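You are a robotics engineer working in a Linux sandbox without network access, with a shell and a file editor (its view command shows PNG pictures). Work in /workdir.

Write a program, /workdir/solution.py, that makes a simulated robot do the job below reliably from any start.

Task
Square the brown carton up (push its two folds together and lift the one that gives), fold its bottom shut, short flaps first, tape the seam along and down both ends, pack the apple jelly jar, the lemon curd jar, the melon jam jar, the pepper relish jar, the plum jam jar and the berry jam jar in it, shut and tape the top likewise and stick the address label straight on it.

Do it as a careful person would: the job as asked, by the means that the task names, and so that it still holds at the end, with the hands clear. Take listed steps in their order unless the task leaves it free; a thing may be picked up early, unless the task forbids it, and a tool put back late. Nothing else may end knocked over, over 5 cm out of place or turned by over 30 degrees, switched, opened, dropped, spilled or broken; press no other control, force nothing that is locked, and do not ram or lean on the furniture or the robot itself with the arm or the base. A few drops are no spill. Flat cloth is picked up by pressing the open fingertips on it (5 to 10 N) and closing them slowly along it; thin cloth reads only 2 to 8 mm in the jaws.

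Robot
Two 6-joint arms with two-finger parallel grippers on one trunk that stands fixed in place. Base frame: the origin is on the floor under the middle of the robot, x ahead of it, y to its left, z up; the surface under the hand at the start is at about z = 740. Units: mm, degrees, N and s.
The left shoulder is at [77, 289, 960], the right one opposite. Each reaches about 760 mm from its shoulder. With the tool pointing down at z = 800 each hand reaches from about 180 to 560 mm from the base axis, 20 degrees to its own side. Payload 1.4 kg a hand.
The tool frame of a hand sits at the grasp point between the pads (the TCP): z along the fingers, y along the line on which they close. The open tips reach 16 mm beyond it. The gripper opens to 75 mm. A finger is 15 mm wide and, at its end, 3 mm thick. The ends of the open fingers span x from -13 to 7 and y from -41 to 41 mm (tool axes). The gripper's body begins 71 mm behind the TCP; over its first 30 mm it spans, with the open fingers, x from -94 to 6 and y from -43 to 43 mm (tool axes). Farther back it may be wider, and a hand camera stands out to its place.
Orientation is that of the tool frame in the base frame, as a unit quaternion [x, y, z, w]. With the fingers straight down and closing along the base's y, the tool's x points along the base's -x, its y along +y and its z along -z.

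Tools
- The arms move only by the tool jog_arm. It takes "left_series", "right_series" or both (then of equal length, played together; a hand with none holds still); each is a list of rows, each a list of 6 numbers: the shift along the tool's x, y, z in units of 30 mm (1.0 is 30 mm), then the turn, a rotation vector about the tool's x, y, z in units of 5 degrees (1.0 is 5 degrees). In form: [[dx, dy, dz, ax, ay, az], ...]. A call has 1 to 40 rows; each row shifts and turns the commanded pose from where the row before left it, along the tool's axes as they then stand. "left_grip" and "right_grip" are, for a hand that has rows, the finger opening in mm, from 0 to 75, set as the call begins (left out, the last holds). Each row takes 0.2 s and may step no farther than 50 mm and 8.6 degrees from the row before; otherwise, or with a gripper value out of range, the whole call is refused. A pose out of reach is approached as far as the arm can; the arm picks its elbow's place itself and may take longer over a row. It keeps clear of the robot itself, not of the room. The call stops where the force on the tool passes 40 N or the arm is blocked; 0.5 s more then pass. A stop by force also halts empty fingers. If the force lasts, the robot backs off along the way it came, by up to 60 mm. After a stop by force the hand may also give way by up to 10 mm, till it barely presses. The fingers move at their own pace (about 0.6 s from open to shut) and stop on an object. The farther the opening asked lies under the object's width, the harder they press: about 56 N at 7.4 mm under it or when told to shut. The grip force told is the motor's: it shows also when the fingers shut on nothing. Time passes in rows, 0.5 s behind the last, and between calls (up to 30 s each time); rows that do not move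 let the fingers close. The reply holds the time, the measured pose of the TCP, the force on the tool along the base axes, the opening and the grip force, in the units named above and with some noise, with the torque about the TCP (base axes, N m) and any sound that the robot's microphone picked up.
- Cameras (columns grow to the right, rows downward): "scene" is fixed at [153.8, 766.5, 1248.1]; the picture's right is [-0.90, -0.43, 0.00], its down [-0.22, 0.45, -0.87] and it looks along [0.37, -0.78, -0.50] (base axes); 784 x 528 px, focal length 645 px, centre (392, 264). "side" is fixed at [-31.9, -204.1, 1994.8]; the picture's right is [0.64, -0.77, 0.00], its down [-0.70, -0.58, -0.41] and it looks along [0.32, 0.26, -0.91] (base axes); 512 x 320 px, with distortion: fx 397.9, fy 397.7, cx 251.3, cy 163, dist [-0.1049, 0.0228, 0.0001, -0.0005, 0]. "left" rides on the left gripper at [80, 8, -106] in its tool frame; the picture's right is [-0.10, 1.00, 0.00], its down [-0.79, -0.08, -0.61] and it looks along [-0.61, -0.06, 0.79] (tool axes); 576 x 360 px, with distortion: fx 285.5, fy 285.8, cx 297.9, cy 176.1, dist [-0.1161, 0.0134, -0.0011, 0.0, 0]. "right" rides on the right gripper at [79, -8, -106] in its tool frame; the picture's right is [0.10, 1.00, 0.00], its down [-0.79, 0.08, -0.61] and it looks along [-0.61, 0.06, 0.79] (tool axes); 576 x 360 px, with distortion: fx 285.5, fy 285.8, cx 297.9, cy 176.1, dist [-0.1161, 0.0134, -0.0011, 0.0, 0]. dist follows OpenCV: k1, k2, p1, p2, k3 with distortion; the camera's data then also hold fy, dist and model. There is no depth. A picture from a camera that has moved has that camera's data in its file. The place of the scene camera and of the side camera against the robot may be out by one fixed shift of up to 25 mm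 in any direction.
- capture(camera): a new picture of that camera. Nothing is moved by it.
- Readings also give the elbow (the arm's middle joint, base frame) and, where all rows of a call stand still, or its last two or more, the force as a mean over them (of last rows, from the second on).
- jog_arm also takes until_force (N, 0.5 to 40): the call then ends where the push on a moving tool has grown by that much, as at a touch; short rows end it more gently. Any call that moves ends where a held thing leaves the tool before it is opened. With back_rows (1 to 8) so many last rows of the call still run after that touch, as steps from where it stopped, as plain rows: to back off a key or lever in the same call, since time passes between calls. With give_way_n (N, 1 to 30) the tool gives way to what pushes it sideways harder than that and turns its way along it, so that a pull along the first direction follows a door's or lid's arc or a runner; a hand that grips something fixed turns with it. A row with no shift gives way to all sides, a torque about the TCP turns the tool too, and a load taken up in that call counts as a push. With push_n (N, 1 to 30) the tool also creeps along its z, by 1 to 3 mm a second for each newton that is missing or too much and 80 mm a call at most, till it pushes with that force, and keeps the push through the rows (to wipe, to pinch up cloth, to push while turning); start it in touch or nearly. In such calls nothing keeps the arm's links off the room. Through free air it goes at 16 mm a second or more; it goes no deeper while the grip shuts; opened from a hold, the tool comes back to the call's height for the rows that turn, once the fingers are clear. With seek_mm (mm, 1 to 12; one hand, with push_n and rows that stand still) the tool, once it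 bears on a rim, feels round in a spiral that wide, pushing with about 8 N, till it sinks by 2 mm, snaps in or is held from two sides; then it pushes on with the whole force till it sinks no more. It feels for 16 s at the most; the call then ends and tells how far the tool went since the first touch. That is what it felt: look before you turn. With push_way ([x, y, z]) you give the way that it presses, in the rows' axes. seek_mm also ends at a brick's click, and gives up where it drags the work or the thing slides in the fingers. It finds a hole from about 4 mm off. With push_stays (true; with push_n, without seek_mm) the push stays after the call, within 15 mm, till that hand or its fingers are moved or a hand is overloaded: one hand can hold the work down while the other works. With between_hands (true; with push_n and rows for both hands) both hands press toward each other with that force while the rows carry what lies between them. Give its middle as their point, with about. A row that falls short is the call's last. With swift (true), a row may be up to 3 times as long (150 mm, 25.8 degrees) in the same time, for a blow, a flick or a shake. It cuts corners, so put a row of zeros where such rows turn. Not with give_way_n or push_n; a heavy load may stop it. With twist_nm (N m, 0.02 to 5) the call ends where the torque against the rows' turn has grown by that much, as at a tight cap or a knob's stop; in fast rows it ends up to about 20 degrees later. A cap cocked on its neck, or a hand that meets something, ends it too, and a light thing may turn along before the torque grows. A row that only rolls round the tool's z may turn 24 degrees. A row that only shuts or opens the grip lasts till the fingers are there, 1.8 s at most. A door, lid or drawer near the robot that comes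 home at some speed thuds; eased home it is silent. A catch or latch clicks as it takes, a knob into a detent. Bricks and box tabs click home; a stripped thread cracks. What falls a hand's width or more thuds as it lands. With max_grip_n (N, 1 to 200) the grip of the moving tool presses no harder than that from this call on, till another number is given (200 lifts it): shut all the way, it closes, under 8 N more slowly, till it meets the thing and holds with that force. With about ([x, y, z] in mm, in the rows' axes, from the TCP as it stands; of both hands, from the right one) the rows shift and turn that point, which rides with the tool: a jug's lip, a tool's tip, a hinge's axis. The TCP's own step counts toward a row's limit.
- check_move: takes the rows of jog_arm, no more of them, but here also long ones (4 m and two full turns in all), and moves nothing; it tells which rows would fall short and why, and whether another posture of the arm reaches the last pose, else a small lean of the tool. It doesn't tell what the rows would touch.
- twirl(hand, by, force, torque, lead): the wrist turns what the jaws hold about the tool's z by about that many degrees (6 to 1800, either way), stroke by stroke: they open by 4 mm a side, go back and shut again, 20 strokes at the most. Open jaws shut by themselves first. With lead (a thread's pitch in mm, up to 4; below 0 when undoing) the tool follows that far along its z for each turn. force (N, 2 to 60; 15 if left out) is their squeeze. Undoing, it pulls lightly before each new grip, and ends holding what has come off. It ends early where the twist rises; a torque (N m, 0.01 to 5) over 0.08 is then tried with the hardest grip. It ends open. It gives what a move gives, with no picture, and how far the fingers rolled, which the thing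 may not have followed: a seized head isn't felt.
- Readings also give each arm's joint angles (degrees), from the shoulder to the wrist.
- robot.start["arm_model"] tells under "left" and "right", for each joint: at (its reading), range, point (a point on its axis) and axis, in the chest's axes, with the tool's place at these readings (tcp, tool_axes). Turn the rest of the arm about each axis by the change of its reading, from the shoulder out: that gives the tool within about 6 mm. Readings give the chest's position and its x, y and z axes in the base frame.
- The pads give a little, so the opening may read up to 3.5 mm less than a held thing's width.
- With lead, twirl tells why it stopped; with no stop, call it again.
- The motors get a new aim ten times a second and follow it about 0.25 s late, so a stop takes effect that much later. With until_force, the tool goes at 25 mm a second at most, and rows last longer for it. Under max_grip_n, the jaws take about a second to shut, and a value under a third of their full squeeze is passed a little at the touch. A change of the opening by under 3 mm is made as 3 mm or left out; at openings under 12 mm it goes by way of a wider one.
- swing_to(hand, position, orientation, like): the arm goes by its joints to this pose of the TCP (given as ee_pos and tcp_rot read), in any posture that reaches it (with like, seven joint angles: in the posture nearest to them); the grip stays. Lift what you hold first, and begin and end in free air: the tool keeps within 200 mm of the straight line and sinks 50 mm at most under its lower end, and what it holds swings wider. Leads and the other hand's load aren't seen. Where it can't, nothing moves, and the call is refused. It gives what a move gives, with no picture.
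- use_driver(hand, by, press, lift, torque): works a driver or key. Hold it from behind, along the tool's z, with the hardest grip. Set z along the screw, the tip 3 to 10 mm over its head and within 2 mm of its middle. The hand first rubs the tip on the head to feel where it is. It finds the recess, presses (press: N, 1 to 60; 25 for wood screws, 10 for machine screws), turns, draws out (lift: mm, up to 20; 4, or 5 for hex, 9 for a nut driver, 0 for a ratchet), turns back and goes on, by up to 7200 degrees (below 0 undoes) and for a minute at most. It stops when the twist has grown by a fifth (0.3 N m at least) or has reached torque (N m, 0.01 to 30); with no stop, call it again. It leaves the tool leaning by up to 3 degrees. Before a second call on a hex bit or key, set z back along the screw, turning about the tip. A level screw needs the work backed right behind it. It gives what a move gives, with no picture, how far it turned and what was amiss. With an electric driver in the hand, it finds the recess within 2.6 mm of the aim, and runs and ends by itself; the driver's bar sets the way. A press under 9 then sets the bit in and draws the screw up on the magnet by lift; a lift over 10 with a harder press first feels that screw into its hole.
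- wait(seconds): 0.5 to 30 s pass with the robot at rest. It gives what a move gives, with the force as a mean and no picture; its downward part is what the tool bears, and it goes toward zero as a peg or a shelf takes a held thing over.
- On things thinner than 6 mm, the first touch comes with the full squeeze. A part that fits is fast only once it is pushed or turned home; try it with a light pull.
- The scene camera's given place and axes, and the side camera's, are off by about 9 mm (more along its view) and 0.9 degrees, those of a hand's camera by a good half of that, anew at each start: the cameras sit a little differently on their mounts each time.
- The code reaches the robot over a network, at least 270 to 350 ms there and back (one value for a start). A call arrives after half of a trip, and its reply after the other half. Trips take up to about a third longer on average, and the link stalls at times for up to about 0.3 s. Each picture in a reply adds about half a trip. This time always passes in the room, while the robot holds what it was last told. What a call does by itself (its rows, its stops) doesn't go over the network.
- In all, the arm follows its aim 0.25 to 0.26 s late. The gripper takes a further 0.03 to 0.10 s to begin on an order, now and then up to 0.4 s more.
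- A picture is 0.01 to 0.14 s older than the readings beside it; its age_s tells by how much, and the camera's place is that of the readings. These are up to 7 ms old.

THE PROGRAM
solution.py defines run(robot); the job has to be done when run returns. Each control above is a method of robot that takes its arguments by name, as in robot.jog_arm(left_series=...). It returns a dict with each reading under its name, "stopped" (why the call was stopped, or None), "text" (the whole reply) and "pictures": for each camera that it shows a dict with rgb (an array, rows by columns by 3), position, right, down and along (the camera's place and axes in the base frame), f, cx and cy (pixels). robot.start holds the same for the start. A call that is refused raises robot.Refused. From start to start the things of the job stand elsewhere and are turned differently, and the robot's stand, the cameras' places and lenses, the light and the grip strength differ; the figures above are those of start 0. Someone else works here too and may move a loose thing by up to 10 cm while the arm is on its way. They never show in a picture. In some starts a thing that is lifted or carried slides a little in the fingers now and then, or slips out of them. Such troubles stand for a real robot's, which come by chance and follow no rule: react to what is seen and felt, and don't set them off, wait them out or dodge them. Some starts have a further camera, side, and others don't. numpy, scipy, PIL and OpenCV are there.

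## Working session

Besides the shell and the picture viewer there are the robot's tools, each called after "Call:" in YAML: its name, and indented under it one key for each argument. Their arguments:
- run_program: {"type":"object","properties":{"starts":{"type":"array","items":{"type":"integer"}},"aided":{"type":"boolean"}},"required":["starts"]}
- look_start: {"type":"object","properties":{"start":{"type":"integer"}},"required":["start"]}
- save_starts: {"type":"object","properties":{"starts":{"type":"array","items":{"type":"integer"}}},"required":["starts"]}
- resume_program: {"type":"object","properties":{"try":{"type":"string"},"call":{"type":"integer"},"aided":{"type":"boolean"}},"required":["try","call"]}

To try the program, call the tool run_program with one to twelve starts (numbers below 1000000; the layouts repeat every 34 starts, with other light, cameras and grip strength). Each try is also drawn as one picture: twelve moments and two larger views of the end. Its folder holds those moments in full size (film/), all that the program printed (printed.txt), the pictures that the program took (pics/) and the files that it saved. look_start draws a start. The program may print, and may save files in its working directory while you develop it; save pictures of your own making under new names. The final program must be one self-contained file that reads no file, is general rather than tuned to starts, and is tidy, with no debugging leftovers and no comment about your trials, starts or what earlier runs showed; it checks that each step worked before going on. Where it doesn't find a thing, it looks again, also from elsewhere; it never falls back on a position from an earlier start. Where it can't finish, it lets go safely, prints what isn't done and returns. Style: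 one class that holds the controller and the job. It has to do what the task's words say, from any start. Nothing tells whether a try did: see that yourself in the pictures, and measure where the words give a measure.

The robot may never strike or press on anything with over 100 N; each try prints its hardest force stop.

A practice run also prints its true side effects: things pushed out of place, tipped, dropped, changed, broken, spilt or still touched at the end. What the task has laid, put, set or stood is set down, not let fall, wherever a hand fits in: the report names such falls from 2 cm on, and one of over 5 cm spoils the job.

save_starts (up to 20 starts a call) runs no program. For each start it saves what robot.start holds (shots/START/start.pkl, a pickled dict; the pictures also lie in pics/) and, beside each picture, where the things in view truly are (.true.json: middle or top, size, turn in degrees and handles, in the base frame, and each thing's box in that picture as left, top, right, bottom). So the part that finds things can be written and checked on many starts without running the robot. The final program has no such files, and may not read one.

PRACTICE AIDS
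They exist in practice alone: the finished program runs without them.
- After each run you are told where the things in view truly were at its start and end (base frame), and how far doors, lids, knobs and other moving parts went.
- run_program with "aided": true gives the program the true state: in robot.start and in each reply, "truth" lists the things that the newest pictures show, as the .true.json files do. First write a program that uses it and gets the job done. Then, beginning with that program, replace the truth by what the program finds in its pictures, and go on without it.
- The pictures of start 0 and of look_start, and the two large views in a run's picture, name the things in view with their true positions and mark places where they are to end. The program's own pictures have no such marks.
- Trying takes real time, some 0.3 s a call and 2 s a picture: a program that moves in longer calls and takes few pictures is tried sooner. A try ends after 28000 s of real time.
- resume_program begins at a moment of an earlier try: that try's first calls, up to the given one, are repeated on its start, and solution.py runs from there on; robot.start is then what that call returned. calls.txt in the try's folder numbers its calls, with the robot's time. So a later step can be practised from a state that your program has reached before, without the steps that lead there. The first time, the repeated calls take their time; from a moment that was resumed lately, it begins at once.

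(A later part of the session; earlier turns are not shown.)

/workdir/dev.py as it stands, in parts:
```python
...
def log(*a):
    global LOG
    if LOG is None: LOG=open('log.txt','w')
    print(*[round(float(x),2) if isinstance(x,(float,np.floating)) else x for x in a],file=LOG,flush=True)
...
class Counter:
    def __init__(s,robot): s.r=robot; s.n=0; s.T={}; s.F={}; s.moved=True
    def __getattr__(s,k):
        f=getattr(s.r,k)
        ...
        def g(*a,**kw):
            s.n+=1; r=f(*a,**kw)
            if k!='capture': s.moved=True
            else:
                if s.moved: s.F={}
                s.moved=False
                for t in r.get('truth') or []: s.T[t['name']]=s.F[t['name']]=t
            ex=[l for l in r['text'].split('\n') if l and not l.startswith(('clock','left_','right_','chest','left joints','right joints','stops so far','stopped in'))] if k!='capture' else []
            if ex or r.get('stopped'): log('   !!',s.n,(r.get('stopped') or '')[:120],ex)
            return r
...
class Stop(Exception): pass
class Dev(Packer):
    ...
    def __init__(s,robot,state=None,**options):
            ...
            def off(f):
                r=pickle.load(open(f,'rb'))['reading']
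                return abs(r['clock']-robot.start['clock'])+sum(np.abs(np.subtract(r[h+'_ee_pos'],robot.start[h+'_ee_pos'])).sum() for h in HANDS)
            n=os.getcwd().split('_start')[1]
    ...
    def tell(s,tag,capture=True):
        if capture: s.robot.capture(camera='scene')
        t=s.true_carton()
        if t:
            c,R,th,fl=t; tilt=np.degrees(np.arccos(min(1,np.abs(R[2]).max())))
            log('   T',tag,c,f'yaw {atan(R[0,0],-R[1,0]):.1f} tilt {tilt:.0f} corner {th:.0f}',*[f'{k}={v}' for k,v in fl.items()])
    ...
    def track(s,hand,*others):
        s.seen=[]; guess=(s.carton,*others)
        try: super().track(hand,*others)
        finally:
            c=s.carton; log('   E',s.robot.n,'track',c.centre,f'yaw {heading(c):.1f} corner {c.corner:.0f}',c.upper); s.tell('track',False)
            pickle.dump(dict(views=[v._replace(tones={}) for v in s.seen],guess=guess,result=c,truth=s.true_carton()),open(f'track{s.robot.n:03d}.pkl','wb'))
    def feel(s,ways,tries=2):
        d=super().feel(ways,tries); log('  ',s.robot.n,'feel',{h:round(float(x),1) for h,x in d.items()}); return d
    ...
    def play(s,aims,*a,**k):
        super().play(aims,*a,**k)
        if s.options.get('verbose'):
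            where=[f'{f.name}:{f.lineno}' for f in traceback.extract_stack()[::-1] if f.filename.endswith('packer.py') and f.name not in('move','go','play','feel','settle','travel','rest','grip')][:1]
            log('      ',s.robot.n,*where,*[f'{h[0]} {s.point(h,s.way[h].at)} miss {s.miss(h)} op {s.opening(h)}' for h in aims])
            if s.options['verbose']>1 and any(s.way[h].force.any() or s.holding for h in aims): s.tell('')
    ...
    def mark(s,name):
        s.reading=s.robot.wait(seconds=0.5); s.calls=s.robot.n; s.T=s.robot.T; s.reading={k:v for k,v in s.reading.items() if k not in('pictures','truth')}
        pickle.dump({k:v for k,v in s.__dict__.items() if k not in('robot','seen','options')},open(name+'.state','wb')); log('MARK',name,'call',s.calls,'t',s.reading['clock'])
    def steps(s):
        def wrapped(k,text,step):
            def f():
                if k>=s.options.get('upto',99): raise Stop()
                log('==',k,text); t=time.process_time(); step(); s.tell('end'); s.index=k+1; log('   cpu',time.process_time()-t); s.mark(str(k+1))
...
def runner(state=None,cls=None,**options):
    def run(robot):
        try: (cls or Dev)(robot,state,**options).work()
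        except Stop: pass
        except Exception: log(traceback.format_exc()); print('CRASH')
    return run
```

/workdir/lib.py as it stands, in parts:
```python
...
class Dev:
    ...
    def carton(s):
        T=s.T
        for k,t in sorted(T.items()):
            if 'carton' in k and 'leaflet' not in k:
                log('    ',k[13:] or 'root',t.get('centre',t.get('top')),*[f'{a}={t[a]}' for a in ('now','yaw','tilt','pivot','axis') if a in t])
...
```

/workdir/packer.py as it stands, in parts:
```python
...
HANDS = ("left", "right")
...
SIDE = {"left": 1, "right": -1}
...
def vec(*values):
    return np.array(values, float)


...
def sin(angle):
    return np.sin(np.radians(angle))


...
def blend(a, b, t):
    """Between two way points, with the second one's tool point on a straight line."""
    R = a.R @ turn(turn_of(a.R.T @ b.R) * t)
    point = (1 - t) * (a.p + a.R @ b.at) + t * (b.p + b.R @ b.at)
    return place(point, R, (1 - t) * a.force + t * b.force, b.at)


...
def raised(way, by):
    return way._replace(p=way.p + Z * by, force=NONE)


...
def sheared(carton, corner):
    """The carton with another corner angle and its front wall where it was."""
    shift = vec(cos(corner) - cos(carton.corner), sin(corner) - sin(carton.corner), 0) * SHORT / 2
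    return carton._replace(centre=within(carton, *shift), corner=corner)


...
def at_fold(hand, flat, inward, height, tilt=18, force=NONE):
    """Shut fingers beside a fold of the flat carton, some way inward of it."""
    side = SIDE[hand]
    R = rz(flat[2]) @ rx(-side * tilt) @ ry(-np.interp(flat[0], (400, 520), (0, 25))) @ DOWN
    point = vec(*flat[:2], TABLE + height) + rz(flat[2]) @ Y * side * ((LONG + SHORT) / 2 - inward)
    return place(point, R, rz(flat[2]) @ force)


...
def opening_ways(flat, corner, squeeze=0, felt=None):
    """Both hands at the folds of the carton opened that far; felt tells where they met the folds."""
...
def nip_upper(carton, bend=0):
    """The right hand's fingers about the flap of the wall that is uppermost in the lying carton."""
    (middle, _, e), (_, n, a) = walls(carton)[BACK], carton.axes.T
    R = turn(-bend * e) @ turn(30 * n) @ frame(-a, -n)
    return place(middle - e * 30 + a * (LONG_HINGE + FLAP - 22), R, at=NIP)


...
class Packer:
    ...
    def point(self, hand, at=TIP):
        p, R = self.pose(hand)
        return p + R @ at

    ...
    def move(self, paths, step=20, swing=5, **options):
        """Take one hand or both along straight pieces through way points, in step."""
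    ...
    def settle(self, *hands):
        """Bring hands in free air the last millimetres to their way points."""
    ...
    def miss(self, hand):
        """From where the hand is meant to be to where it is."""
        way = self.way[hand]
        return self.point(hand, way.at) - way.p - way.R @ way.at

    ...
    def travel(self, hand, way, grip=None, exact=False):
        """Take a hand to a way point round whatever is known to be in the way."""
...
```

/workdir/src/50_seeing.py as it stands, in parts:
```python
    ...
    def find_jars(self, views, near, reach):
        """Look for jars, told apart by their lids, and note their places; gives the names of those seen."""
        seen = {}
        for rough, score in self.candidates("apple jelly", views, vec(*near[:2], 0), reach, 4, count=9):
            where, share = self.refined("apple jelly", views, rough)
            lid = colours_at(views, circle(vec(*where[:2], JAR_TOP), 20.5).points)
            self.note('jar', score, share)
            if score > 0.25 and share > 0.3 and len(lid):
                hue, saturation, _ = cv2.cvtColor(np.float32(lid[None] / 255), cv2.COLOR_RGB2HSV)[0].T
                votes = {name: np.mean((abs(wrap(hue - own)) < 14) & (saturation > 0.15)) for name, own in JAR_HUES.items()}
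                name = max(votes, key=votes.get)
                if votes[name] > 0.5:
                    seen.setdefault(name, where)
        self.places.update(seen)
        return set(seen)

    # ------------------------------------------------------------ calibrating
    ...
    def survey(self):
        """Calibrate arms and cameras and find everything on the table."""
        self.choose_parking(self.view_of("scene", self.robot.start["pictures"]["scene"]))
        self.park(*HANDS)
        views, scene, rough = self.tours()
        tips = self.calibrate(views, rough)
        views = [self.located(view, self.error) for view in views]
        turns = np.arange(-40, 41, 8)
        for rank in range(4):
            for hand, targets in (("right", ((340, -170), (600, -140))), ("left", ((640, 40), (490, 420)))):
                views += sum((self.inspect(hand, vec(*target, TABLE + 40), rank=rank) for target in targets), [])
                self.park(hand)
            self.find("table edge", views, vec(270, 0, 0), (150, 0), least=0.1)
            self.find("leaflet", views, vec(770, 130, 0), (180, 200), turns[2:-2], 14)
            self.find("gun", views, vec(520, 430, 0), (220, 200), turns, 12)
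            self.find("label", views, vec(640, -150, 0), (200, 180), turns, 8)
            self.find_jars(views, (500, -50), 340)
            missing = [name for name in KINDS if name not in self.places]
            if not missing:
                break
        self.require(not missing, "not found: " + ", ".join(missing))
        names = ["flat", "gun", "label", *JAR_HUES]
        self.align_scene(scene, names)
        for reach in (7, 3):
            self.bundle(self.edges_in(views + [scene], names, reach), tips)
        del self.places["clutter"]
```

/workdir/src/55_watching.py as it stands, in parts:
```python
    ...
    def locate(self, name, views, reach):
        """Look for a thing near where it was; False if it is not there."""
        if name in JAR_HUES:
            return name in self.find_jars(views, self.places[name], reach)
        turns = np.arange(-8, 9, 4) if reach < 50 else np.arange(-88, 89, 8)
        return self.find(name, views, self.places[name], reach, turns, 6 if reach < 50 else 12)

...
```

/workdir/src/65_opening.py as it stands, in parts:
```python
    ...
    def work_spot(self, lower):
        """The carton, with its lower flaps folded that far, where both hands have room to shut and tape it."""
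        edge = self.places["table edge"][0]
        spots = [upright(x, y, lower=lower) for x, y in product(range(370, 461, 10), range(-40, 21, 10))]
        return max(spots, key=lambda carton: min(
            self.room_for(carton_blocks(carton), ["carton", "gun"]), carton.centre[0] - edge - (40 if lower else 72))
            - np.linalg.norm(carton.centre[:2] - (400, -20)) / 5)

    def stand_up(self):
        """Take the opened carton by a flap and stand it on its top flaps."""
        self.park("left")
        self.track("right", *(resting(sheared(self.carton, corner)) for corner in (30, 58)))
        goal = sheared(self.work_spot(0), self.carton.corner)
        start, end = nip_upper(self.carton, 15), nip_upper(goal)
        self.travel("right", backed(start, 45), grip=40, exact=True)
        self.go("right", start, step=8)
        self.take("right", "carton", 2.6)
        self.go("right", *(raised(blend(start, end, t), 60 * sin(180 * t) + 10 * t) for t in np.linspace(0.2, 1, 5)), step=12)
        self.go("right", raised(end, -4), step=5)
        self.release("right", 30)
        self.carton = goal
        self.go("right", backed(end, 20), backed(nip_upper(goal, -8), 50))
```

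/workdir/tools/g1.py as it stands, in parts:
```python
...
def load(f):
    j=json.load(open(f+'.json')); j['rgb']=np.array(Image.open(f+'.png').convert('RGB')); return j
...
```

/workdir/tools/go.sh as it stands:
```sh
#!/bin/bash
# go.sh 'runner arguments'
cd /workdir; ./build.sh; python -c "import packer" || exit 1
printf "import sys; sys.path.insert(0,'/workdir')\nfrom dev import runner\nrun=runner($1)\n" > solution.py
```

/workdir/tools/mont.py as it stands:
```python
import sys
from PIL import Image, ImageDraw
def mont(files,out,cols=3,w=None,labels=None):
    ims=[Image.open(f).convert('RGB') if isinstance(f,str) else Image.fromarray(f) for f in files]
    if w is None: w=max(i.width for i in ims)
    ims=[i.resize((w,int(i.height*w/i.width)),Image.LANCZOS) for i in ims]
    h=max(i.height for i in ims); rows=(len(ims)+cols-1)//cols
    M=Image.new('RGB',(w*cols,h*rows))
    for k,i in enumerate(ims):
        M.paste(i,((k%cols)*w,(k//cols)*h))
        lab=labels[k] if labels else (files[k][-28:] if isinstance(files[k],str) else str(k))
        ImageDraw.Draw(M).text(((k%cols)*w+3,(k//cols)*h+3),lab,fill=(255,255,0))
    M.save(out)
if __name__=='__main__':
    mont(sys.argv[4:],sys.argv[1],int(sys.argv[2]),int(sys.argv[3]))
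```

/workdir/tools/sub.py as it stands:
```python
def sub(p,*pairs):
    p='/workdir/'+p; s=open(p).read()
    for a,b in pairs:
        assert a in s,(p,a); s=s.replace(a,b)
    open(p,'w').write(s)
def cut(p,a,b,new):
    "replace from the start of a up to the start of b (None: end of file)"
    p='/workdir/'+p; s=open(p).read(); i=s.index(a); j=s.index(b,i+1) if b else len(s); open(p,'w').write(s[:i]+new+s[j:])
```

```bash
cd /workdir; python tools/mont.py tmp/m.png 2 700 runs/087_start0/pics/{296,300,302,304}_scene.png
```

```text
(no output)
```

View /workdir/tmp/m.png

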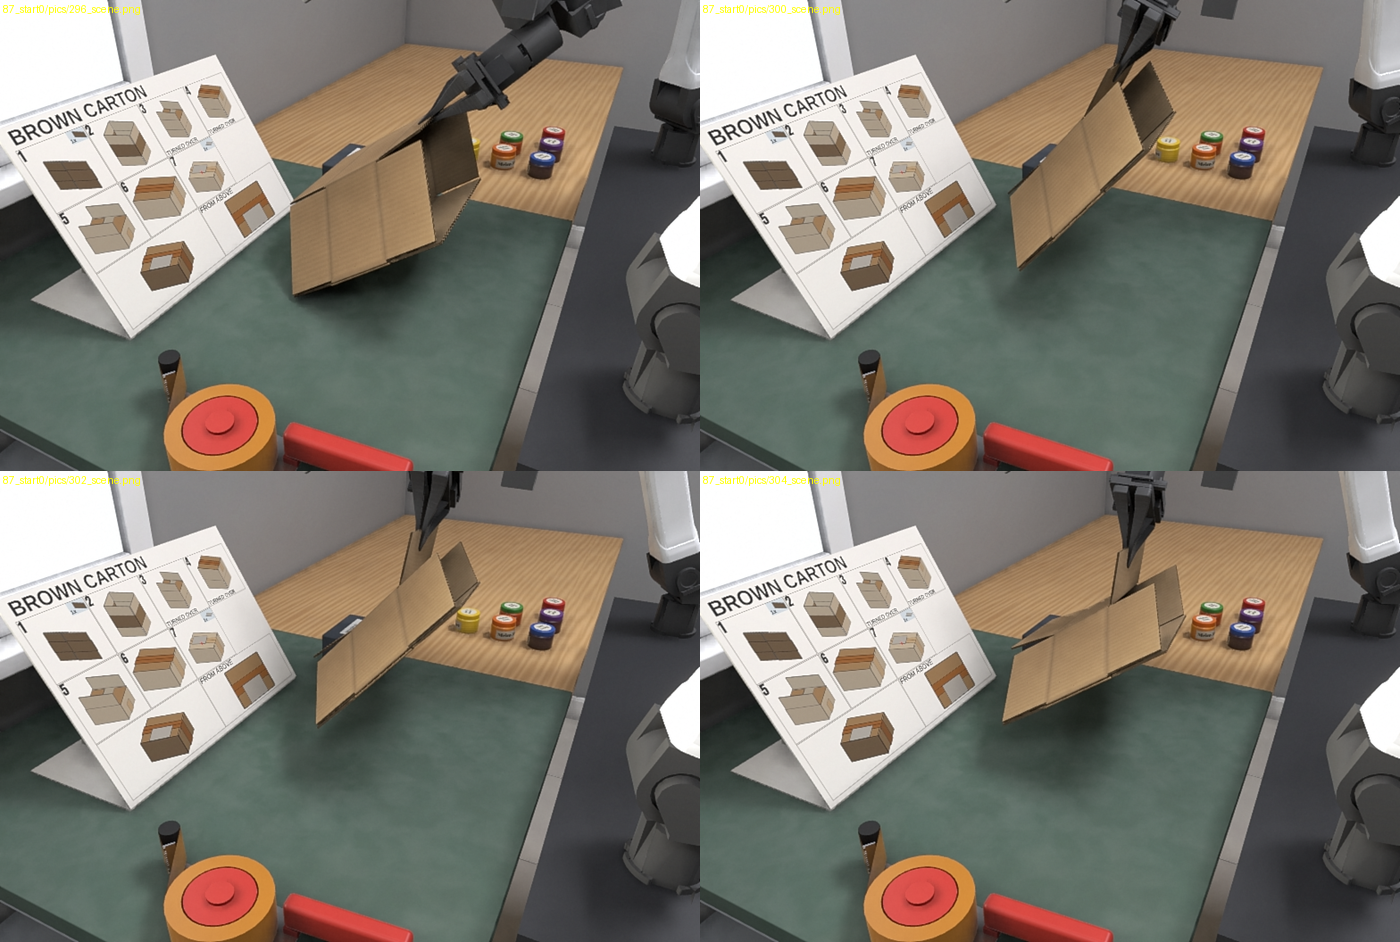

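```bash
cd /workdir; for s in 0 3 27; do echo "--- $s"; awk '/== 2/,/== 3/' runs/084_start$s/log.txt | cut -c1-200 | tail -32; done; echo; awk '/== 1/,/== 2/' runs/084_start27/log.txt | grep -v "^   [0-9]* jar" | cut -c1-200; grep gauge runs/084_start27/log.txt
```

```text
--- 0
== 2 square the carton up
   177 flat 0.78 0.92
   177 locate flat 36 True [374.9 155.    0.5] moved [-0.3 -1.6  0.1] err [-1.3 -1.7  0.3]
   182 feel {'left': -5.1}
   188 flat 0.7 0.93
   188 locate flat 36 True [486.7 153.    2.6] moved [-3.3 -7.   2.6] err [-0.4 -3.2 -0.6]
   194 feel {'left': -5.6, 'right': -4.0}
   197 feel {'left': 4.7, 'right': 0.4}
   209 TROUBLE square the carton up the carton's fold does not give
     at ['square_up:1612']
   T trouble [491.2 153.4 747.7] yaw 3.4 tilt 0 corner 2 lb=0 lt=0 rb=0
== 2 square the carton up
   220 flat 0.7 0.9
   220 locate flat 36 True [478.5 161.3   3.6] moved [-8.2  8.3  1. ] err [-0.6 -0.8  0.5]
   226 feel {'left': -5.4, 'right': -3.8}
   229 feel {'left': 1.6, 'right': 2.9}
   T end [480.3  93.4 795.1] yaw 1.1 tilt 0 corner 42 bb=0 lb=0 lt=0
   cpu 6.29
MARK 3 call 237 t 657.6
== 3 stand the carton up
--- 3
   315 locate flat 36 True [499.3  91.2  -0.7] moved [ 9.3 -8.8 -0.7] err [ 3.6 -2.4 -0.2]
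   321 feel {'left': -2.9}
   327 flat 0.68 0.83
   327 locate flat 36 True [500.1  91.6  -0.6] moved [10.1 -8.4 -0.6] err [ 4.4 -2.  -0.1]
   333 feel {'left': -3.1}
   339 flat 0.68 0.83
   339 locate flat 36 True [499.9  91.   -0.6] moved [ 9.9 -9.  -0.6] err [ 4.3 -2.6 -0.1]
   345 feel {'left': -3.0}
   351 flat 0.69 0.86
   351 locate flat 36 True [499.9  91.7  -0.6] moved [ 9.9 -8.3 -0.6] err [ 4.2 -1.9 -0.1]
   357 feel {'left': -2.9}
   363 flat 0.69 0.86
   363 locate flat 36 True [500.1  91.3  -0.6] moved [10.1 -8.7 -0.6] err [ 4.4 -2.3 -0.1]
   368 feel {'left': -3.1}
   374 flat 0.69 0.84
   374 locate flat 36 True [500.6  91.2  -0.5] moved [10.6 -8.8 -0.5] err [ 4.9 -2.4 -0.1]
   380 feel {'left': -3.2}
   386 flat 0.68 0.84
   386 locate flat 36 True [500.5  91.   -0.5] moved [10.5 -9.  -0.5] err [ 4.8 -2.6 -0. ]
   392 feel {'left': -3.1}
   394 TROUBLE square the carton up the flat carton does not go to its place
     at ['square_up:1589', 'slide_flat:1585']
   T trouble [495.4  93.6 747.2] yaw -0.6 tilt 1 corner 2 bb=0 bt=0 fb=0 ft=0 lb=0
== 2 square the carton up
   405 flat 0.67 0.93
   405 locate flat 36 True [496.7  90.7  -0.5] moved [ 6.7 -9.3 -0.5] err [ 1.  -2.9  0. ]
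   412 feel {'left': -4.2, 'right': -4.3}
   415 feel {'left': 2.5, 'right': 1.2}
   T end [502.9  97.3 796.1] yaw -0.3 tilt 0 corner 44 lb=0 lt=0 rb=0
   cpu 6.19
MARK 3 call 423 t 1117.5
== 3 stand the carton up
--- 27
   312 feel {'left': -4.0}
   318 flat 0.54 0.66
   318 locate flat 36 True [461.9 101.5  -9.1] moved [ 1.9  1.5 -9.1] err None
   324 feel {'left': -3.9}
   326 TROUBLE square the carton up the flat carton does not go to its place
     at ['square_up:1589', 'slide_flat:1585']
   T trouble [463.9  96.9 746.3] yaw 170.8 tilt 0 corner 2 bb=0 bt=0 fb=0 ft=0 rt=0
== 2 square the carton up
   337 flat 0.49 0.68
   337 locate flat 36 True [466.7  98.9  -9.2] moved [ 6.7 -1.1 -9.2] err None
   343 feel {'left': -4.0}
   349 flat 0.56 0.71
   349 locate flat 36 True [464.1 101.4  -7.5] moved [ 4.1  1.4 -7.5] err None
   355 feel {'left': -4.0}
   361 flat 0.53 0.67
   361 locate flat 36 True [461.7 101.9  -8.6] moved [ 1.7  1.9 -8.6] err None
   366 feel {'left': -4.2}
   372 flat 0.54 0.68
   372 locate flat 36 True [460.4 101.9  -8.8] moved [ 0.4  1.9 -8.8] err None
   378 feel {'left': -4.3}
   384 flat 0.53 0.67
   384 locate flat 36 True [464.  102.4  -6.9] moved [ 4.   2.4 -6.9] err None
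   390 feel {'left': -4.0}
   396 flat 0.53 0.67
   396 locate flat 36 True [464.1 102.3  -7. ] moved [ 4.1  2.3 -7. ] err None
   402 feel {'left': -4.3}
   408 flat 0.52 0.67
   408 locate flat 36 True [464.3 102.5  -7. ] moved [ 4.3  2.5 -7. ] err None
   414 feel {'left': -3.9}
   416 TROUBLE square the carton up the flat carton does not go to its place
     at ['square_up:1589', 'slide_flat:1585']
   T trouble [464.4  97.1 746.3] yaw 171.0 tilt 0 corner 2 bb=0 bt=0 fb=0 ft=0 rt=0

== 1 move the jars aside
   84 locate lemon curd 24 True [ 350.2 -157.7    0. ] moved [-1.1  0.4  0. ] err [ 0.6 -0.8  0. ]
   86 take right lemon curd 49.9 miss [ 0.4 -0.5 -1.2]
   93 locate lemon curd 24 True [ 421.2 -581.3    0. ] moved [ 7.3 -3.3  0. ] err [ 8.1 -3.3  0. ]
   97 locate pepper relish 24 True [ 457.6 -178.1    0. ] moved [ 1.2 -1.6  0. ] err [ 1.1 -2.   0. ]
   101 take right pepper relish 49.6 miss [-1.  -0.1 -0.3]
   109 locate pepper relish 24 True [ 412.8 -496.     0. ] moved [-1.1 -2.   0. ] err [ 1.6 -3.   0. ]
   113 locate apple jelly 24 True [407.  -58.6   0. ] moved [ 0.3 -1.7  0. ] err [-0.7 -1.6  0. ]
   115 take right apple jelly 49.9 miss [-0.6 -0.7  0. ]
   122 locate apple jelly 24 True [ 334.1 -586.1    0. ] moved [ 4.3 -8.1  0. ] err [ 8.1 -6.2  0. ]
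   126 locate plum jam 24 True [494.7 -90.5   0. ] moved [ 0.3 -2.4  0. ] err [ 0.1 -1.4  0. ]
   130 take right plum jam 49.9 miss [ 0.7 -0.5 -4.2]
   137 locate plum jam 24 True [ 411.5 -409.1    0. ] moved [-2.3  0.9  0. ] err [ 2.3 -1.1  0. ]
   142 locate berry jam 24 True [ 560.5 -220.9    0. ] moved [ 1.2 -1.4  0. ] err [ 1.1 -0.7  0. ]
   146 take right berry jam 49.6 miss [-4.2  1.2 -6.4]
   153 locate berry jam 24 True [ 328.5 -492.4    0. ] moved [-1.4  1.6  0. ] err [ 4.3 -2.5  0. ]
   cpu 8.12
MARK 2 call 155 t 417.5
== 2 square the carton up
gauge [-5.3 -1.  -0.1] app[-1.   0.1  0. ] lem[ 1.8 -1.2  0. ] mel[-0.7 -0.1  0. ] pep[-0.2 -0.4  0. ] plu[-0.3  1.1  0. ] ber[-0.1  0.7  0. ] gun[ 2.7 -1.4  1.9] lab[0.4 1.5 0.1] fla[-0.4 -0.2 -0.1]
```

```bash
cd /workdir; grep -n "def opencarton" -A32 old/exp1.py exp1.py | head -50 | cut -c1-260
```

```text
old/exp1.py:13:def opencarton(d,x,yA):
old/exp1.py-14-    y={L:yA,R:yA-360}; O={h:tl(h,18,x) for h in HANDS}
old/exp1.py-15-    d.swing({h:place([x,y[h]+SIDE[h]*14,815],O[h]) for h in HANDS},grip={L:0,R:0})
old/exp1.py-16-    d.move({h:[place([x,y[h]+SIDE[h]*14,755],O[h])] for h in HANDS},step=12); d.settle(L,R)
old/exp1.py-17-    d.move({h:[place([x,y[h]+SIDE[h]*14,740],O[h],[0,0,-3])] for h in HANDS},step=5)
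old/exp1.py-18-    P=feel(d,HANDS,{h:[0,0,-3] for h in HANDS},2)
old/exp1.py-19-    for h in HANDS: d.error[h][BASE][2]+=740-P[h][2]; log(d.error[h][BASE])
old/exp1.py-20-    d.move({h:[place([x,y[h]+SIDE[h]*14,744],O[h]),place([x,y[h]+SIDE[h]*2,743],O[h],[0,-SIDE[h]*4,0])] for h in HANDS},step=4)
old/exp1.py-21-    P=feel(d,HANDS,{h:[0,-SIDE[h]*5,0] for h in HANDS},1); y0={h:P[h][1] for h in HANDS}; log(y0)
old/exp1.py-22-    def at(th,F):
old/exp1.py-23-        s=np.interp(th,[55,90],[0,70]); t=np.interp(th,[60,90],[18,34]); up=np.interp(th,[45,58],[0,12])
old/exp1.py-24-        return {L:[place([x,y0[L]-s-up*cos(th)/max(sin(th),.5),743+up],tl(L,t,x),[0,-F,0])],R:[place([x,y0[R]-s+150*(1-cos(th)),743+148*sin(th)-np.interp(th,[50,90],[0,14])],tl(R,np.interp(th,[50,90],[18,28]),x),[0,F,0])]}
old/exp1.py-25-    for F,th in ((11.5,0),(11.5,10),(10,20),(6,35),(4,50),(3,58),(3,70),(3,80),(3,94)): d.move(at(th,F),step=5); th>15 and d.see(th)
old/exp1.py-26-    w=d.way[R]; p=w.p+w.R@TIP
old/exp1.py-27-    d.move({R:[place(p+[0,-45,-5],w.R),place(p+[0,-110,-25],w.R),place(p+[0,-150,-25],w.R),place(p+[0,-150,60],w.R)],L:[d.shifted(L,[0,0,0]),d.shifted(L,[0,0,0]),d.shifted(L,[0,30,10]),d.shifted(L,[0,60,80])]},step=5); d.see('free')
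old/exp1.py-28-def jarR(h,P,tilt,roll=0):
old/exp1.py-29-    v=P-shoulder(h); return rz(atan(v[1],v[0]))@ry(-tilt)@DOWN@rz(roll)
old/exp1.py-30-def movejar(d,h,P,Q,tilt,roll=0):
old/exp1.py-31-    P=vec(*P[:2],764); Q=vec(*Q[:2],766); O=jarR(h,P,tilt,roll); O2=jarR(h,Q,tilt,roll); at=vec(-3,0,4)
old/exp1.py-32-    d.swing({h:place(P+Z*80,O,at=at)},grip={h:75}); d.go(h,place(P+Z*45,O,at=at),exact=True); d.go(h,place(P,O,at=at),step=10)
old/exp1.py-33-    log('jar',d.grip(h,40),d.reading[h+'_grasp_force']); d.holding=h; f0=np.array(d.reading[h+'_ft_force'])
old/exp1.py-34-    d.load[h]=(1.2,at); d.go(h,place(P+Z*80,O,at=at)); log(f0,d.reading[h+'_ft_force'],d.pose(h)[0]-d.way[h].p)
old/exp1.py-35-    d.swing({h:place(Q+Z*80,O2,at=at)}); d.go(h,place(Q+Z*15,O2,at=at)); d.load[h]=(0,at); d.go(h,place(Q-Z*3,O2,at=at),step=5); d.holding=None
old/exp1.py-36-    d.grip(h,75); d.go(h,place(Q+Z*80,O2,at=at))
old/exp1.py-37-
old/exp1.py-38-def force(d,h):
old/exp1.py-39-    "force at the tool point from the servo lag"
old/exp1.py-40-    q=d.joints(h); tau=(d.aim[h]-q-FRICTION*d.sense[h])/GIVE; at=d.way[h].at
old/exp1.py-41-    J=np.array([torques(h,q,f,at) for f in np.eye(3)]).T; W=GIVE/FRICTION
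old/exp1.py-42-    return np.linalg.lstsq(J*W[:,None],tau*W,rcond=None)[0]
old/exp1.py-43-def aimed(az,t,x):
old/exp1.py-44-    "tool z tilted t toward az, tool x as near as may be to x"
old/exp1.py-45-    z=rz(az)@ry(-t)@(-Z); return frame(z,cross(z,x))
--
exp1.py:13:def opencarton(d,x,yA):
exp1.py-14-    y={L:yA,R:yA-360}; O={h:tl(h,18,x) for h in HANDS}
exp1.py-15-    d.swing({h:place([x,y[h]+SIDE[h]*14,815],O[h]) for h in HANDS},grip={L:0,R:0})
exp1.py-16-    d.move({h:[place([x,y[h]+SIDE[h]*14,755],O[h])] for h in HANDS},step=12); d.settle(L,R)
exp1.py-17-    d.move({h:[place([x,y[h]+SIDE[h]*14,740],O[h],[0,0,-3])] for h in HANDS},step=5)
exp1.py-18-    P=feel(d,HANDS,{h:[0,0,-3] for h in HANDS},2)
exp1.py-19-    for h in HANDS: d.error[h][BASE][2]+=740-P[h][2]; log(d.error[h][BASE])
exp1.py-20-    d.move({h:[place([x,y[h]+SIDE[h]*14,744],O[h]),place([x,y[h]+SIDE[h]*2,743],O[h],[0,-SIDE[h]*4,0])] for h in HANDS},step=4)
exp1.py-21-    P=feel(d,HANDS,{h:[0,-SIDE[h]*5,0] for h in HANDS},1); y0={h:P[h][1] for h in HANDS}; log(y0)
exp1.py-22-    def at(th,F):
exp1.py-23-        s=np.interp(th,[55,90],[0,70]); t=np.interp(th,[60,90],[18,34]); up=np.interp(th,[45,58],[0,12])
exp1.py-24-        return {L:[place([x,y0[L]-s-up*cos(th)/max(sin(th),.5),743+up],tl(L,t,x),[0,-F,0])],R:[place([x,y0[R]-s+150*(1-cos(th)),743+148*sin(th)-np.interp(th,[50,90],[0,14])],tl(R,np.interp(th,[50,90],[18,28]),x),[0,F,0])]}
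exp1.py-25-    for F,th in ((11.5,0),(11.5,10),(10,20),(6,35),(4,50),(3,58),(3,70),(3,80),(3,94)): d.move(at(th,F),step=5); th>15 and d.see(th)
exp1.py-26-    w=d.way[R]; p=w.p+w.R@TIP
exp1.py-27-    d.move({R:[place(p+[0,-45,-5],w.R),place(p+[0,-110,-25],w.R),place(p+[0,-150,-25],w.R),place(p+[0,-150,60],w.R)],L:[d.shifted(L,[0,0,0]),d.shifted(L,[0,0,0]),d.shifted(L,[0,30,10]),d.shifted(L,[0,60,80])]},step=5); d.see('free')
exp1.py-28-def jarR(h,P,tilt,roll=0):
```

```bash
cd /workdir; python - <<'E'
import sys; sys.path.insert(0,'tools')
from sub import *
sub('dev.py',("""        s.reading=s.robot.wait(seconds=0.5); s.calls=s.robot.n; s.T=s.robot.T; s.reading={k:v for k,v in s.reading.items() if k not in('pictures','truth')}
        pickle.dump({k:v for k,v in s.__dict__.items() if k not in('robot','seen','options')},open(name+'.state','wb')); log('MARK',name,'call',s.calls,'t',s.reading['clock'])
""","""        s.reading=s.robot.wait(seconds=0.5); s.save(name); log('MARK',name,'call',s.calls,'t',s.reading['clock'])
    def save(s,name):
        s.calls=s.robot.n; s.T=s.robot.T; s.reading={k:v for k,v in s.reading.items() if k not in('pictures','truth')}; s.clock=s.robot.clock
        pickle.dump({k:v for k,v in s.__dict__.items() if k not in('robot','seen','options')},open(name+'.state','wb'))
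    def seek(s,*a):
        super().seek(*a); s.save(f'{s.index}_{s.robot.n}')
"""),
("s.n+=1; r=f(*a,**kw)","s.n+=1; r=f(*a,**kw); s.clock=r.get('clock',s.clock)"),
("s.moved=True\n    def __getattr__","s.moved=True; s.clock=0\n    def __getattr__"),
("r=pickle.load(open(f,'rb'))['reading']\n                return abs(r['clock']-robot.start['clock'])","d=pickle.load(open(f,'rb')); r=d['reading']\n                return abs(d.get('clock',r['clock'])-robot.start['clock'])"),
("open(f'track{s.robot.n:03d}.pkl','wb'))","open(f'track{s.robot.n:03d}.pkl','wb'))\n        s.save(f'{s.index}_{s.robot.n}')"),
("if s.options.get('verbose'):","if s.options.get('verbose') and s.robot.n>=s.options.get('since',0):"),
)
sub('src/50_seeing.py',("""        self.places.update(seen)
        return set(seen)
""","""        return seen
"""),("and note their places; gives the names of those seen","; gives the places of those seen"),("their lids, ;","their lids;"),
("            self.find_jars(views, (500, -50), 340)","            self.places.update(self.find_jars(views, (500, -50), 340))"))
sub('src/55_watching.py',("""            return name in self.find_jars(views, self.places[name], reach)
""","""            seen = self.find_jars(views, self.places[name], reach)
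            self.places[name] = seen.get(name, self.places[name])
            return name in seen
"""))
sub('src/65_opening.py',("""        goal = sheared(self.work_spot(0), self.carton.corner)
        start, end = nip_upper(self.carton, 15), nip_upper(goal)
""","""        goal = sheared(self.work_spot(0), self.carton.corner)
        risen = goal._replace(centre=vec(goal.centre[0], self.carton.centre[1], goal.centre[2]))
        start, up, end = nip_upper(self.carton, 15), nip_upper(risen), nip_upper(goal)
"""),("""blend(start, end, t), 60 * sin(180 * t) + 10 * t) for t in np.linspace(0.2, 1, 5)), step=12)
""","""blend(start, up, t), 60 * sin(180 * t) + 10 * t) for t in np.linspace(0.2, 1, 5)),
                raised(end, 10), step=12)
"""))
E
tools/go.sh "upto=3,strict=True,verbose=2,since=215"
```

```text
(no output)
```

Call:
resume_program:
  try: "084_start27"
  call: 155
  aided: true

```text
start 27: the program ran to its end; ended at 680 s after 98 calls; force stops 0; side effects: parcel is still touched; parcel right is still touched; picture: runs/088_start27/film.png
truly, at the start (base frame, mm): brown carton middle [450.0, 104.0, 742.0], turned 88.0 degrees; apple jelly jar middle [413.0, -56.0, 761.0], turned 150.0 degrees; brown carton inside top [494.0, 102.0, 818.0], turned 88.0 degrees; lemon curd jar middle [355.0, -156.0, 761.0], turned 151.0 degrees; melon jam jar middle [596.0, -39.0, 761.0], turned -21.0 degrees; pepper relish jar middle [462.0, -175.0, 761.0], turned -93.0 degrees; plum jam jar middle [500.0, -88.0, 761.0], turned 7.0 degrees; berry jam jar middle [565.0, -219.0, 761.0], turned -92.0 degrees; address label middle [646.0, -159.0, 815.0], turned -87.0 degrees; brown carton left top flap middle [364.0, 77.0, 748.0], turned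 to 0.0 degrees (shut 90.0, open 0.0); brown carton front top flap middle [361.0, 108.0, 742.0], turned to 0.0 degrees (shut 90.0, open 0.0); brown carton left wall middle [449.0, 74.0, 748.0], turned to 2.0 degrees (shut 90.0, open 0.0); brown carton back top flap middle [367.0, 257.0, 751.0], turned to 0.0 degrees (shut 90.0, open 0.0); brown carton right top flap middle [372.0, 287.0, 744.0], turned to -0.0 degrees (shut 90.0, open 0.0); brown carton back wall middle [456.0, 254.0, 751.0], turned to 178.0 degrees (shut 90.0, open 0.0); brown carton left bottom flap middle [533.0, 71.0, 748.0], turned to 0.0 degrees (shut 90.0, open 0.0)
truly, at the end (base frame, mm): brown carton middle [484.0, 176.0, 742.0], turned -88.0 degrees; apple jelly jar middle [332.0, -579.0, 761.0], turned 46.0 degrees; brown carton inside top [439.0, 174.0, 819.0], turned -88.0 degrees; lemon curd jar middle [419.0, -577.0, 761.0], turned 161.0 degrees; melon jam jar middle [547.0, -166.0, 761.0], turned 124.0 degrees; pepper relish jar middle [417.0, -492.0, 761.0], turned 78.0 degrees; plum jam jar middle [415.0, -407.0, 761.0], turned 27.0 degrees; berry jam jar middle [330.0, -489.0, 761.0], turned -163.0 degrees; address label middle [646.0, -159.0, 815.0], turned -87.0 degrees; brown carton left wall middle [483.0, 206.0, 749.0], turned to 2.0 degrees (shut 90.0, open 0.0); brown carton right wall middle [491.0, -4.0, 744.0], turned to 2.0 degrees (shut 90.0, open 0.0); brown carton left bottom flap middle [398.0, 203.0, 749.0], turned to 0.2 degrees (shut 90.0, open 0.0); brown carton right bottom flap middle [406.0, -7.0, 744.0], turned to 0.1 degrees (shut 90.0, open 0.0); brown carton back wall middle [490.0, 27.0, 751.0], turned to 178.0 degrees (shut 90.0, open 0.0); brown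 carton left top flap middle [568.0, 210.0, 749.0], turned to 0.2 degrees (shut 90.0, open 0.0); brown carton front bottom flap middle [395.0, 173.0, 742.0], turned to 0.1 degrees (shut 90.0, open 0.0)
truly, parts that move: brown carton left top flap turns from 90 (shut) to 0 (open) degrees: 0 at the start, 0 to 0.4 on the way, 0.2 at the end; brown carton front top flap turns from 90 (shut) to 0 (open) degrees: 0 at the start, 0 to 0.1 on the way, 0 at the end; brown carton left wall turns from 90 (shut) to 0 (open) degrees: 2 at the start, 2 to 2 on the way, 2 at the end; brown carton back top flap turns from 90 (shut) to 0 (open) degrees: 0 at the start, 0 to 0.7 on the way, 0.4 at the end; brown carton right top flap turns from 90 (shut) to 0 (open) degrees: -0 at the start, -0.2 to 0.1 on the way, 0.1 at the end; brown carton back wall turns from 90 (shut) to 0 (open) degrees: 178 at the start, 178 to 178 on the way, 178 at the end; brown carton left bottom flap turns from 90 (shut) to 0 (open) degrees: 0 at the start, 0 to 0.4 on the way, 0.2 at the end; brown carton back bottom flap turns from 90 (shut) to 0 (open) degrees: 0 at the start, 0 to 0.6 on the way, 0.3 at the end
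```

```bash
cd /workdir; cat runs/088_start27/log.txt | cut -c1-200 | tail -50; ls runs/088_start27/ runs/088_start27/pics
```

```text
   187 locate flat 36 True [456.2  60.9  70.2] moved [-0.5 -9.9  6.2] err None
   192 feel {'left': -0.0, 'right': -5.8}
   200 flat 0.62 0.95
   200 locate flat 36 True [470.1  83.4  15.5] moved [  1.9 -11.4   6.2] err None
   206 feel {'left': -0.8, 'right': -3.2}
   214 flat 0.59 0.92
   214 locate flat 36 True [478.1 100.2   2.5] moved [8.1 0.2 2.5] err None
       215 square_up:1623 l [469.1 294.2 786.4] miss [-0.6  0.2 -3.6] op 0.0
       216 square_up:1623 r [485.7 -95.3 790.9] miss [-0.9 -1.7  0.9] op 0.0
       217 square_up:1624 l [470.4 294.1 755.8] miss [0.7 0.1 0.8] op 0.0 r [484.2 -95.7 754.7] miss [-2.4 -2.1 -0.3] op 0.0
       218 square_up:1625 r [488.2 -94.1 756. ] miss [ 1.7 -0.5  1. ] op 0.0
       219 square_up:1625 l [468.9 293.7 756. ] miss [-0.8 -0.4  1. ] op 0.0 r [488.2 -93.6 756. ] miss [ 1.6 -0.   1. ] op 0.0
       220 square_up:1626 l [468.5 293.5 741.9] miss [-1.1 -0.5  1.9] op 0.0 r [484.8 -96.  745.5] miss [-1.7 -2.4  5.5] op 0.0
   T  [479.8  98.4 747.1] yaw 2.4 tilt 0 corner 2 bb=0 lb=0 lt=0 rb=0
       222 square_up:1626 l [468.6 293.5 742.2] miss [-1.1 -0.5  0.4] op 0.0 r [484.8 -96.1 745.8] miss [-1.8 -2.5  0.3] op 0.0
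   T  [479.8  98.4 747.1] yaw 2.4 tilt 0 corner 2 bb=0 lb=0 lt=0 rb=0
   223 feel {'left': -2.2, 'right': -5.8}
       224 square_up:1627 l [464.1 292.6 743.1] miss [-5.6 -1.4 -3.1] op 0.0 r [484.3 -96.4 745.2] miss [-2.2 -2.9 -4.6] op 0.0
       225 square_up:1628 l [466.5 279.9 743.4] miss [-3.6 -4.1 -1.8] op 0.0 r [486.3 -84.3 750.3] miss [ 0.2 -0.7  1.5] op 0.0
   T  [481.6  99.  747.3] yaw 2.7 tilt 1 corner 2 bb=0 fb=0 lb=0 lt=0 rb=0
       227 square_up:1628 l [467.  279.5 743.3] miss [-3.3 -0.5 -1.9] op 0.0 r [486.4 -84.2 750. ] miss [0.2 0.  1.3] op 0.0
   T  [482.   98.9 747.3] yaw 2.7 tilt 1 corner 2 bb=0 fb=0 lb=0 lt=0 rb=0
   228 feel {'left': 4.4, 'right': -0.7}
       229 follow:1634 l [467.  278.9 743.4] miss [-3.3 -0.8 -1.8] op 0.0 r [486.6 -85.1 749.6] miss [ 0.5 -0.8  0.9] op 0.0
   T  [482.1  98.9 747.3] yaw 2.7 tilt 1 corner 2 bb=0 fb=0 lb=0 lt=0 rb=0
       231 follow:1634 l [466.8 277.6 743.5] miss [-3.5 -2.1 -1.7] op 0.0 r [482.9 -86.  765.7] miss [-3.1 -4.1 -8.8] op 0.0
   T  [479.9  97.2 755. ] yaw 2.1 tilt 2 corner 2 bb=0 fb=0 lb=0 lt=0 rb=0
       233 follow:1634 l [466.8 278.7 743.4] miss [-3.5 -1.  -1.9] op 0.0 r [489.3 -73.9 830.1] miss [  4.3 -16.7  -3.5] op 0.0
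   T  [483.5 103.8 787.4] yaw 3.3 tilt 13 corner 2 bb=0 fb=0 lb=0 lt=0 rb=0
       235 follow:1634 l [467.1 278.6 743.7] miss [-3.2 -1.1 -1.6] op 0.0 r [486.1 -83.6 749.3] miss [-0.1  0.6  0.6] op 0.0
   T  [482.4  98.3 747.2] yaw 2.8 tilt 1 corner 2 bb=0 fb=0 lb=0 lt=0 rb=0
       237 follow:1634 l [467.1 278.4 743.8] miss [-3.2 -1.3 -1.5] op 0.0 r [486.5 -84.8 749.2] miss [ 0.4 -0.6  0.5] op 0.0
   T  [482.3  98.  747.2] yaw 2.7 tilt 1 corner 2 bb=0 fb=0 lb=0 lt=0 rb=0
       239 follow:1634 l [467.5 277.  743.7] miss [-2.8 -2.7 -1.5] op 0.0 r [481.4 -86.5 766.3] miss [-4.6 -4.5 -8.2] op 0.0
   T  [479.3  96.5 755.6] yaw 1.8 tilt 3 corner 2 bb=0 fb=0 lb=0 lt=0 rb=0
       241 follow:1634 l [467.2 280.5 743.1] miss [-3.1  0.8 -2.2] op 0.0 r [487.3 -72.8 828. ] miss [  2.4 -15.6  -5.7] op 0.0
   T  [482.6 105.3 786. ] yaw 2.8 tilt 13 corner 2 bb=0 fb=0 lb=0 lt=0 rb=0
       243 follow:1634 l [467.6 280.3 743.3] miss [-2.7  0.6 -1.9] op 0.0 r [483.8 -81.8 749.5] miss [-2.3  2.4  0.8] op 0.0
   T  [481.6 100.3 747.3] yaw 2.3 tilt 1 corner 2 bb=0 fb=0 lb=0 lt=0 rb=0
       245 follow:1634 l [467.8 280.  743.5] miss [-2.5  0.3 -1.7] op 0.0 r [484.7 -83.3 748.9] miss [-1.5  0.9  0.1] op 0.0
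   T  [481.8  99.6 747.1] yaw 2.3 tilt 1 corner 2 bb=0 fb=0 lb=0 lt=0 rb=0
       247 follow:1634 l [467.8 279.2 743.5] miss [-2.5 -0.5 -1.7] op 0.0 r [481.9 -84.5 766.7] miss [-4.2 -2.6 -7.8] op 0.0
   T  [480.3  98.8 755.6] yaw 1.9 tilt 3 corner 2 bb=0 fb=0 lb=0 lt=0 rb=0
       249 follow:1634 l [467.7 282.  743.1] miss [-2.6  2.4 -2.2] op 0.0 r [487.  -70.9 827.9] miss [  2.1 -13.7  -5.7] op 0.0
   T  [483.2 107.3 786.2] yaw 2.8 tilt 13 corner 2 bb=0 fb=0 lb=0 lt=0 rb=0
       251 follow:1634 l [468.3 280.6 743.9] miss [-2.   0.9 -1.4] op 0.0 r [483.9 -81.6 749. ] miss [-2.3  2.6  0.3] op 0.0
   T  [481.8 100.3 747.2] yaw 2.2 tilt 0 corner 2 bb=0 fb=0 lb=0 lt=0 rb=0
   252 TROUBLE square the carton up the carton's fold does not give
     at ['square_up:1643']
   T trouble [481.8 100.3 747.5] yaw 2.2 tilt 1 corner 2 bb=0 fb=0 lb=0 lt=0 rb=0
runs/088_start27/:
2_159.state
2_173.state
2_187.state
2_200.state
2_214.state
calls.txt
film
film.png
log.txt
pics
printed.txt
solution.py

runs/088_start27/pics:
195_left.json
195_left.png
211_left.json
211_left.png
227_left.json
227_left.png
241_left.json
241_left.png
256_left.json
256_left.png
264_scene.json
264_scene.png
266_scene.json
266_scene.png
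269_scene.json
269_scene.png
271_scene.json
271_scene.png
273_scene.json
273_scene.png
275_scene.json
275_scene.png
277_scene.json
277_scene.png
279_scene.json
279_scene.png
281_scene.json
281_scene.png
283_scene.json
283_scene.png
285_scene.json
285_scene.png
287_scene.json
287_scene.png
289_scene.json
289_scene.png
291_scene.json
291_scene.png
293_scene.json
293_scene.png
295_scene.json
295_scene.png
296_scene.json
296_scene.png
```

```bash
cd /workdir; mkdir -p exp; cat > exp/pop.py <<'E'
import sys; sys.path.insert(0,'/workdir')
from dev import *
class E(Dev):
    def square_up(self):
        flat = self.places["flat"]; UP=self.options['up']
        for hand in HANDS:
            self.travel(hand, at_fold(hand, flat, -14, 50), grip=0)
        self.move({hand: [at_fold(hand, flat, -14, 15)] for hand in HANDS}, step=12)
        self.settle(*HANDS)
        sunk = self.feel({hand: at_fold(hand, flat, -14, 0, force=-3 * Z) for hand in HANDS})
        table={h:self.point(h)[2] for h in HANDS}
        self.move({hand: [at_fold(hand, flat, -12, UP[hand] - sunk[hand])] for hand in HANDS},rest=2); self.settle(*HANDS)
        log('above',{h:self.point(h)[2]-table[h] for h in HANDS})
        met = self.feel({hand: at_fold(hand, flat, -4, UP[hand] - sunk[hand], force=-4 * SIDE[hand] * Y) for hand in HANDS})
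        log('above',{h:self.point(h)[2]-table[h] for h in HANDS})
        felt = {hand: (met[hand] - 4, UP[hand] - sunk[hand]) for hand in HANDS}
        def follow(*stages):
            steps = [opening_ways(flat, corner, squeeze, felt) for corner, squeeze in stages]
            self.move({hand: [ways[hand] for ways in steps] for hand in HANDS}, step=5, rest=2)
            d=np.linalg.norm(self.point("left") - self.point("right")); log(stages,d,self.miss('left'),self.miss('right')); self.tell(''); return d
        shut=follow((0,5))
        for F in (5,6.5,8,9.5,11,12.5,14):
            if follow((12,F))<shut-4: break
        raise Stop()
E
cat > solution.py <<'E'
import sys; sys.path.insert(0,'/workdir/exp')
from pop import *
run=runner(cls=E,up=dict(left=2.5,right=7))
E
```

```text
(no output)
```

Call:
resume_program:
  try: "088_start27"
  call: 214
  aided: true

```text
start 27: the program ran to its end; ended at 642 s after 18 calls; force stops 0; side effects: parcel left is still touched; picture: runs/089_start27/film.png
truly, at the start (base frame, mm): brown carton middle [450.0, 104.0, 742.0], turned 88.0 degrees; apple jelly jar middle [413.0, -56.0, 761.0], turned 150.0 degrees; brown carton inside top [494.0, 102.0, 818.0], turned 88.0 degrees; lemon curd jar middle [355.0, -156.0, 761.0], turned 151.0 degrees; melon jam jar middle [596.0, -39.0, 761.0], turned -21.0 degrees; pepper relish jar middle [462.0, -175.0, 761.0], turned -93.0 degrees; plum jam jar middle [500.0, -88.0, 761.0], turned 7.0 degrees; berry jam jar middle [565.0, -219.0, 761.0], turned -92.0 degrees; address label middle [646.0, -159.0, 815.0], turned -87.0 degrees; brown carton left top flap middle [364.0, 77.0, 748.0], turned to 0.0 degrees (shut 90.0, open 0.0); brown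 carton front top flap middle [361.0, 108.0, 742.0], turned to 0.0 degrees (shut 90.0, open 0.0); brown carton left wall middle [449.0, 74.0, 748.0], turned to 2.0 degrees (shut 90.0, open 0.0); brown carton back top flap middle [367.0, 257.0, 751.0], turned to 0.0 degrees (shut 90.0, open 0.0); brown carton right top flap middle [372.0, 287.0, 744.0], turned to -0.0 degrees (shut 90.0, open 0.0); brown carton back wall middle [456.0, 254.0, 751.0], turned to 178.0 degrees (shut 90.0, open 0.0); brown carton left bottom flap middle [533.0, 71.0, 748.0], turned to 0.0 degrees (shut 90.0, open 0.0)
truly, at the end (base frame, mm): brown carton middle [474.0, 135.0, 742.0], turned -82.0 degrees; apple jelly jar middle [332.0, -579.0, 761.0], turned 46.0 degrees; brown carton inside top [430.0, 129.0, 818.0], turned -82.0 degrees; lemon curd jar middle [419.0, -577.0, 761.0], turned 161.0 degrees; melon jam jar middle [547.0, -166.0, 761.0], turned 124.0 degrees; pepper relish jar middle [417.0, -492.0, 761.0], turned 78.0 degrees; plum jam jar middle [415.0, -407.0, 761.0], turned 27.0 degrees; berry jam jar middle [330.0, -489.0, 761.0], turned -163.0 degrees; address label middle [646.0, -159.0, 815.0], turned -87.0 degrees; brown carton back wall middle [494.0, -13.0, 751.0], turned to 178.0 degrees (shut 90.0, open 0.0); brown carton left wall middle [470.0, 165.0, 748.0], turned to 2.0 degrees (shut 90.0, open 0.0); brown carton back bottom flap middle [406.0, -25.0, 751.0], turned to 0.3 degrees (shut 90.0, open 0.0); brown carton right bottom flap middle [414.0, -54.0, 744.0], turned to 0.1 degrees (shut 90.0, open 0.0); brown carton left top flap middle [555.0, 176.0, 748.0], turned to 0.3 degrees (shut 90.0, open 0.0); brown carton left bottom flap middle [386.0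, 154.0, 748.0], turned to 0.2 degrees (shut 90.0, open 0.0); brown carton back top flap middle [582.0, -2.0, 751.0], turned to 0.3 degrees (shut 90.0, open 0.0)
truly, parts that move: brown carton left top flap turns from 90 (shut) to 0 (open) degrees: 0 at the start, 0 to 0.4 on the way, 0.3 at the end; brown carton front top flap turns from 90 (shut) to 0 (open) degrees: 0 at the start, 0 to 0.1 on the way, 0 at the end; brown carton left wall turns from 90 (shut) to 0 (open) degrees: 2 at the start, 2 to 2 on the way, 2 at the end; brown carton back top flap turns from 90 (shut) to 0 (open) degrees: 0 at the start, 0 to 0.7 on the way, 0.3 at the end; brown carton right top flap turns from 90 (shut) to 0 (open) degrees: -0 at the start, -0.2 to 0.1 on the way, 0.1 at the end; brown carton back wall turns from 90 (shut) to 0 (open) degrees: 178 at the start, 178 to 178 on the way, 178 at the end; brown carton left bottom flap turns from 90 (shut) to 0 (open) degrees: 0 at the start, 0 to 0.4 on the way, 0.2 at the end; brown carton back bottom flap turns from 90 (shut) to 0 (open) degrees: 0 at the start, 0 to 0.6 on the way, 0.3 at the end
```

```bash
cd /workdir; cat runs/089_start27/log.txt | cut -c1-200 | tail -50
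```

```text
resumed /workdir/runs/088_start27/2_214.state 1.2
== 2 square the carton up
   221 feel {'left': -2.2, 'right': -5.7}
above {'left': np.float64(3.882013365224225), 'right': np.float64(6.729360953783043)}
   226 feel {'left': 16.2, 'right': 23.9}
above {'left': np.float64(5.9949343949899685), 'right': np.float64(16.157101997034715)}
((0, 5),) 280.63 [ -3.5 -19.4   1.2] [-0.2 29.1 16.2]
   T  [481.5  66.2 747.4] yaw 4.9 tilt 0 corner 2 bb=0 bt=0 lb=0 lt=0 rb=0
((12, 5),) 282.37 [ -3.6 -19.6   1.2] [-3.1 26.2  6.5]
   T  [481.6  65.9 747.4] yaw 5.1 tilt 0 corner 2 bb=0 bt=0 lb=0 lt=0 rb=0
((12, 6.5),) 271.81 [ -5.8 -25.5   1.6] [-5.6 31.3  8.7]
   T  [478.9  59.9 747.4] yaw 7.5 tilt 0 corner 2 bb=0 bt=0 lb=0 lt=0 rb=0
```

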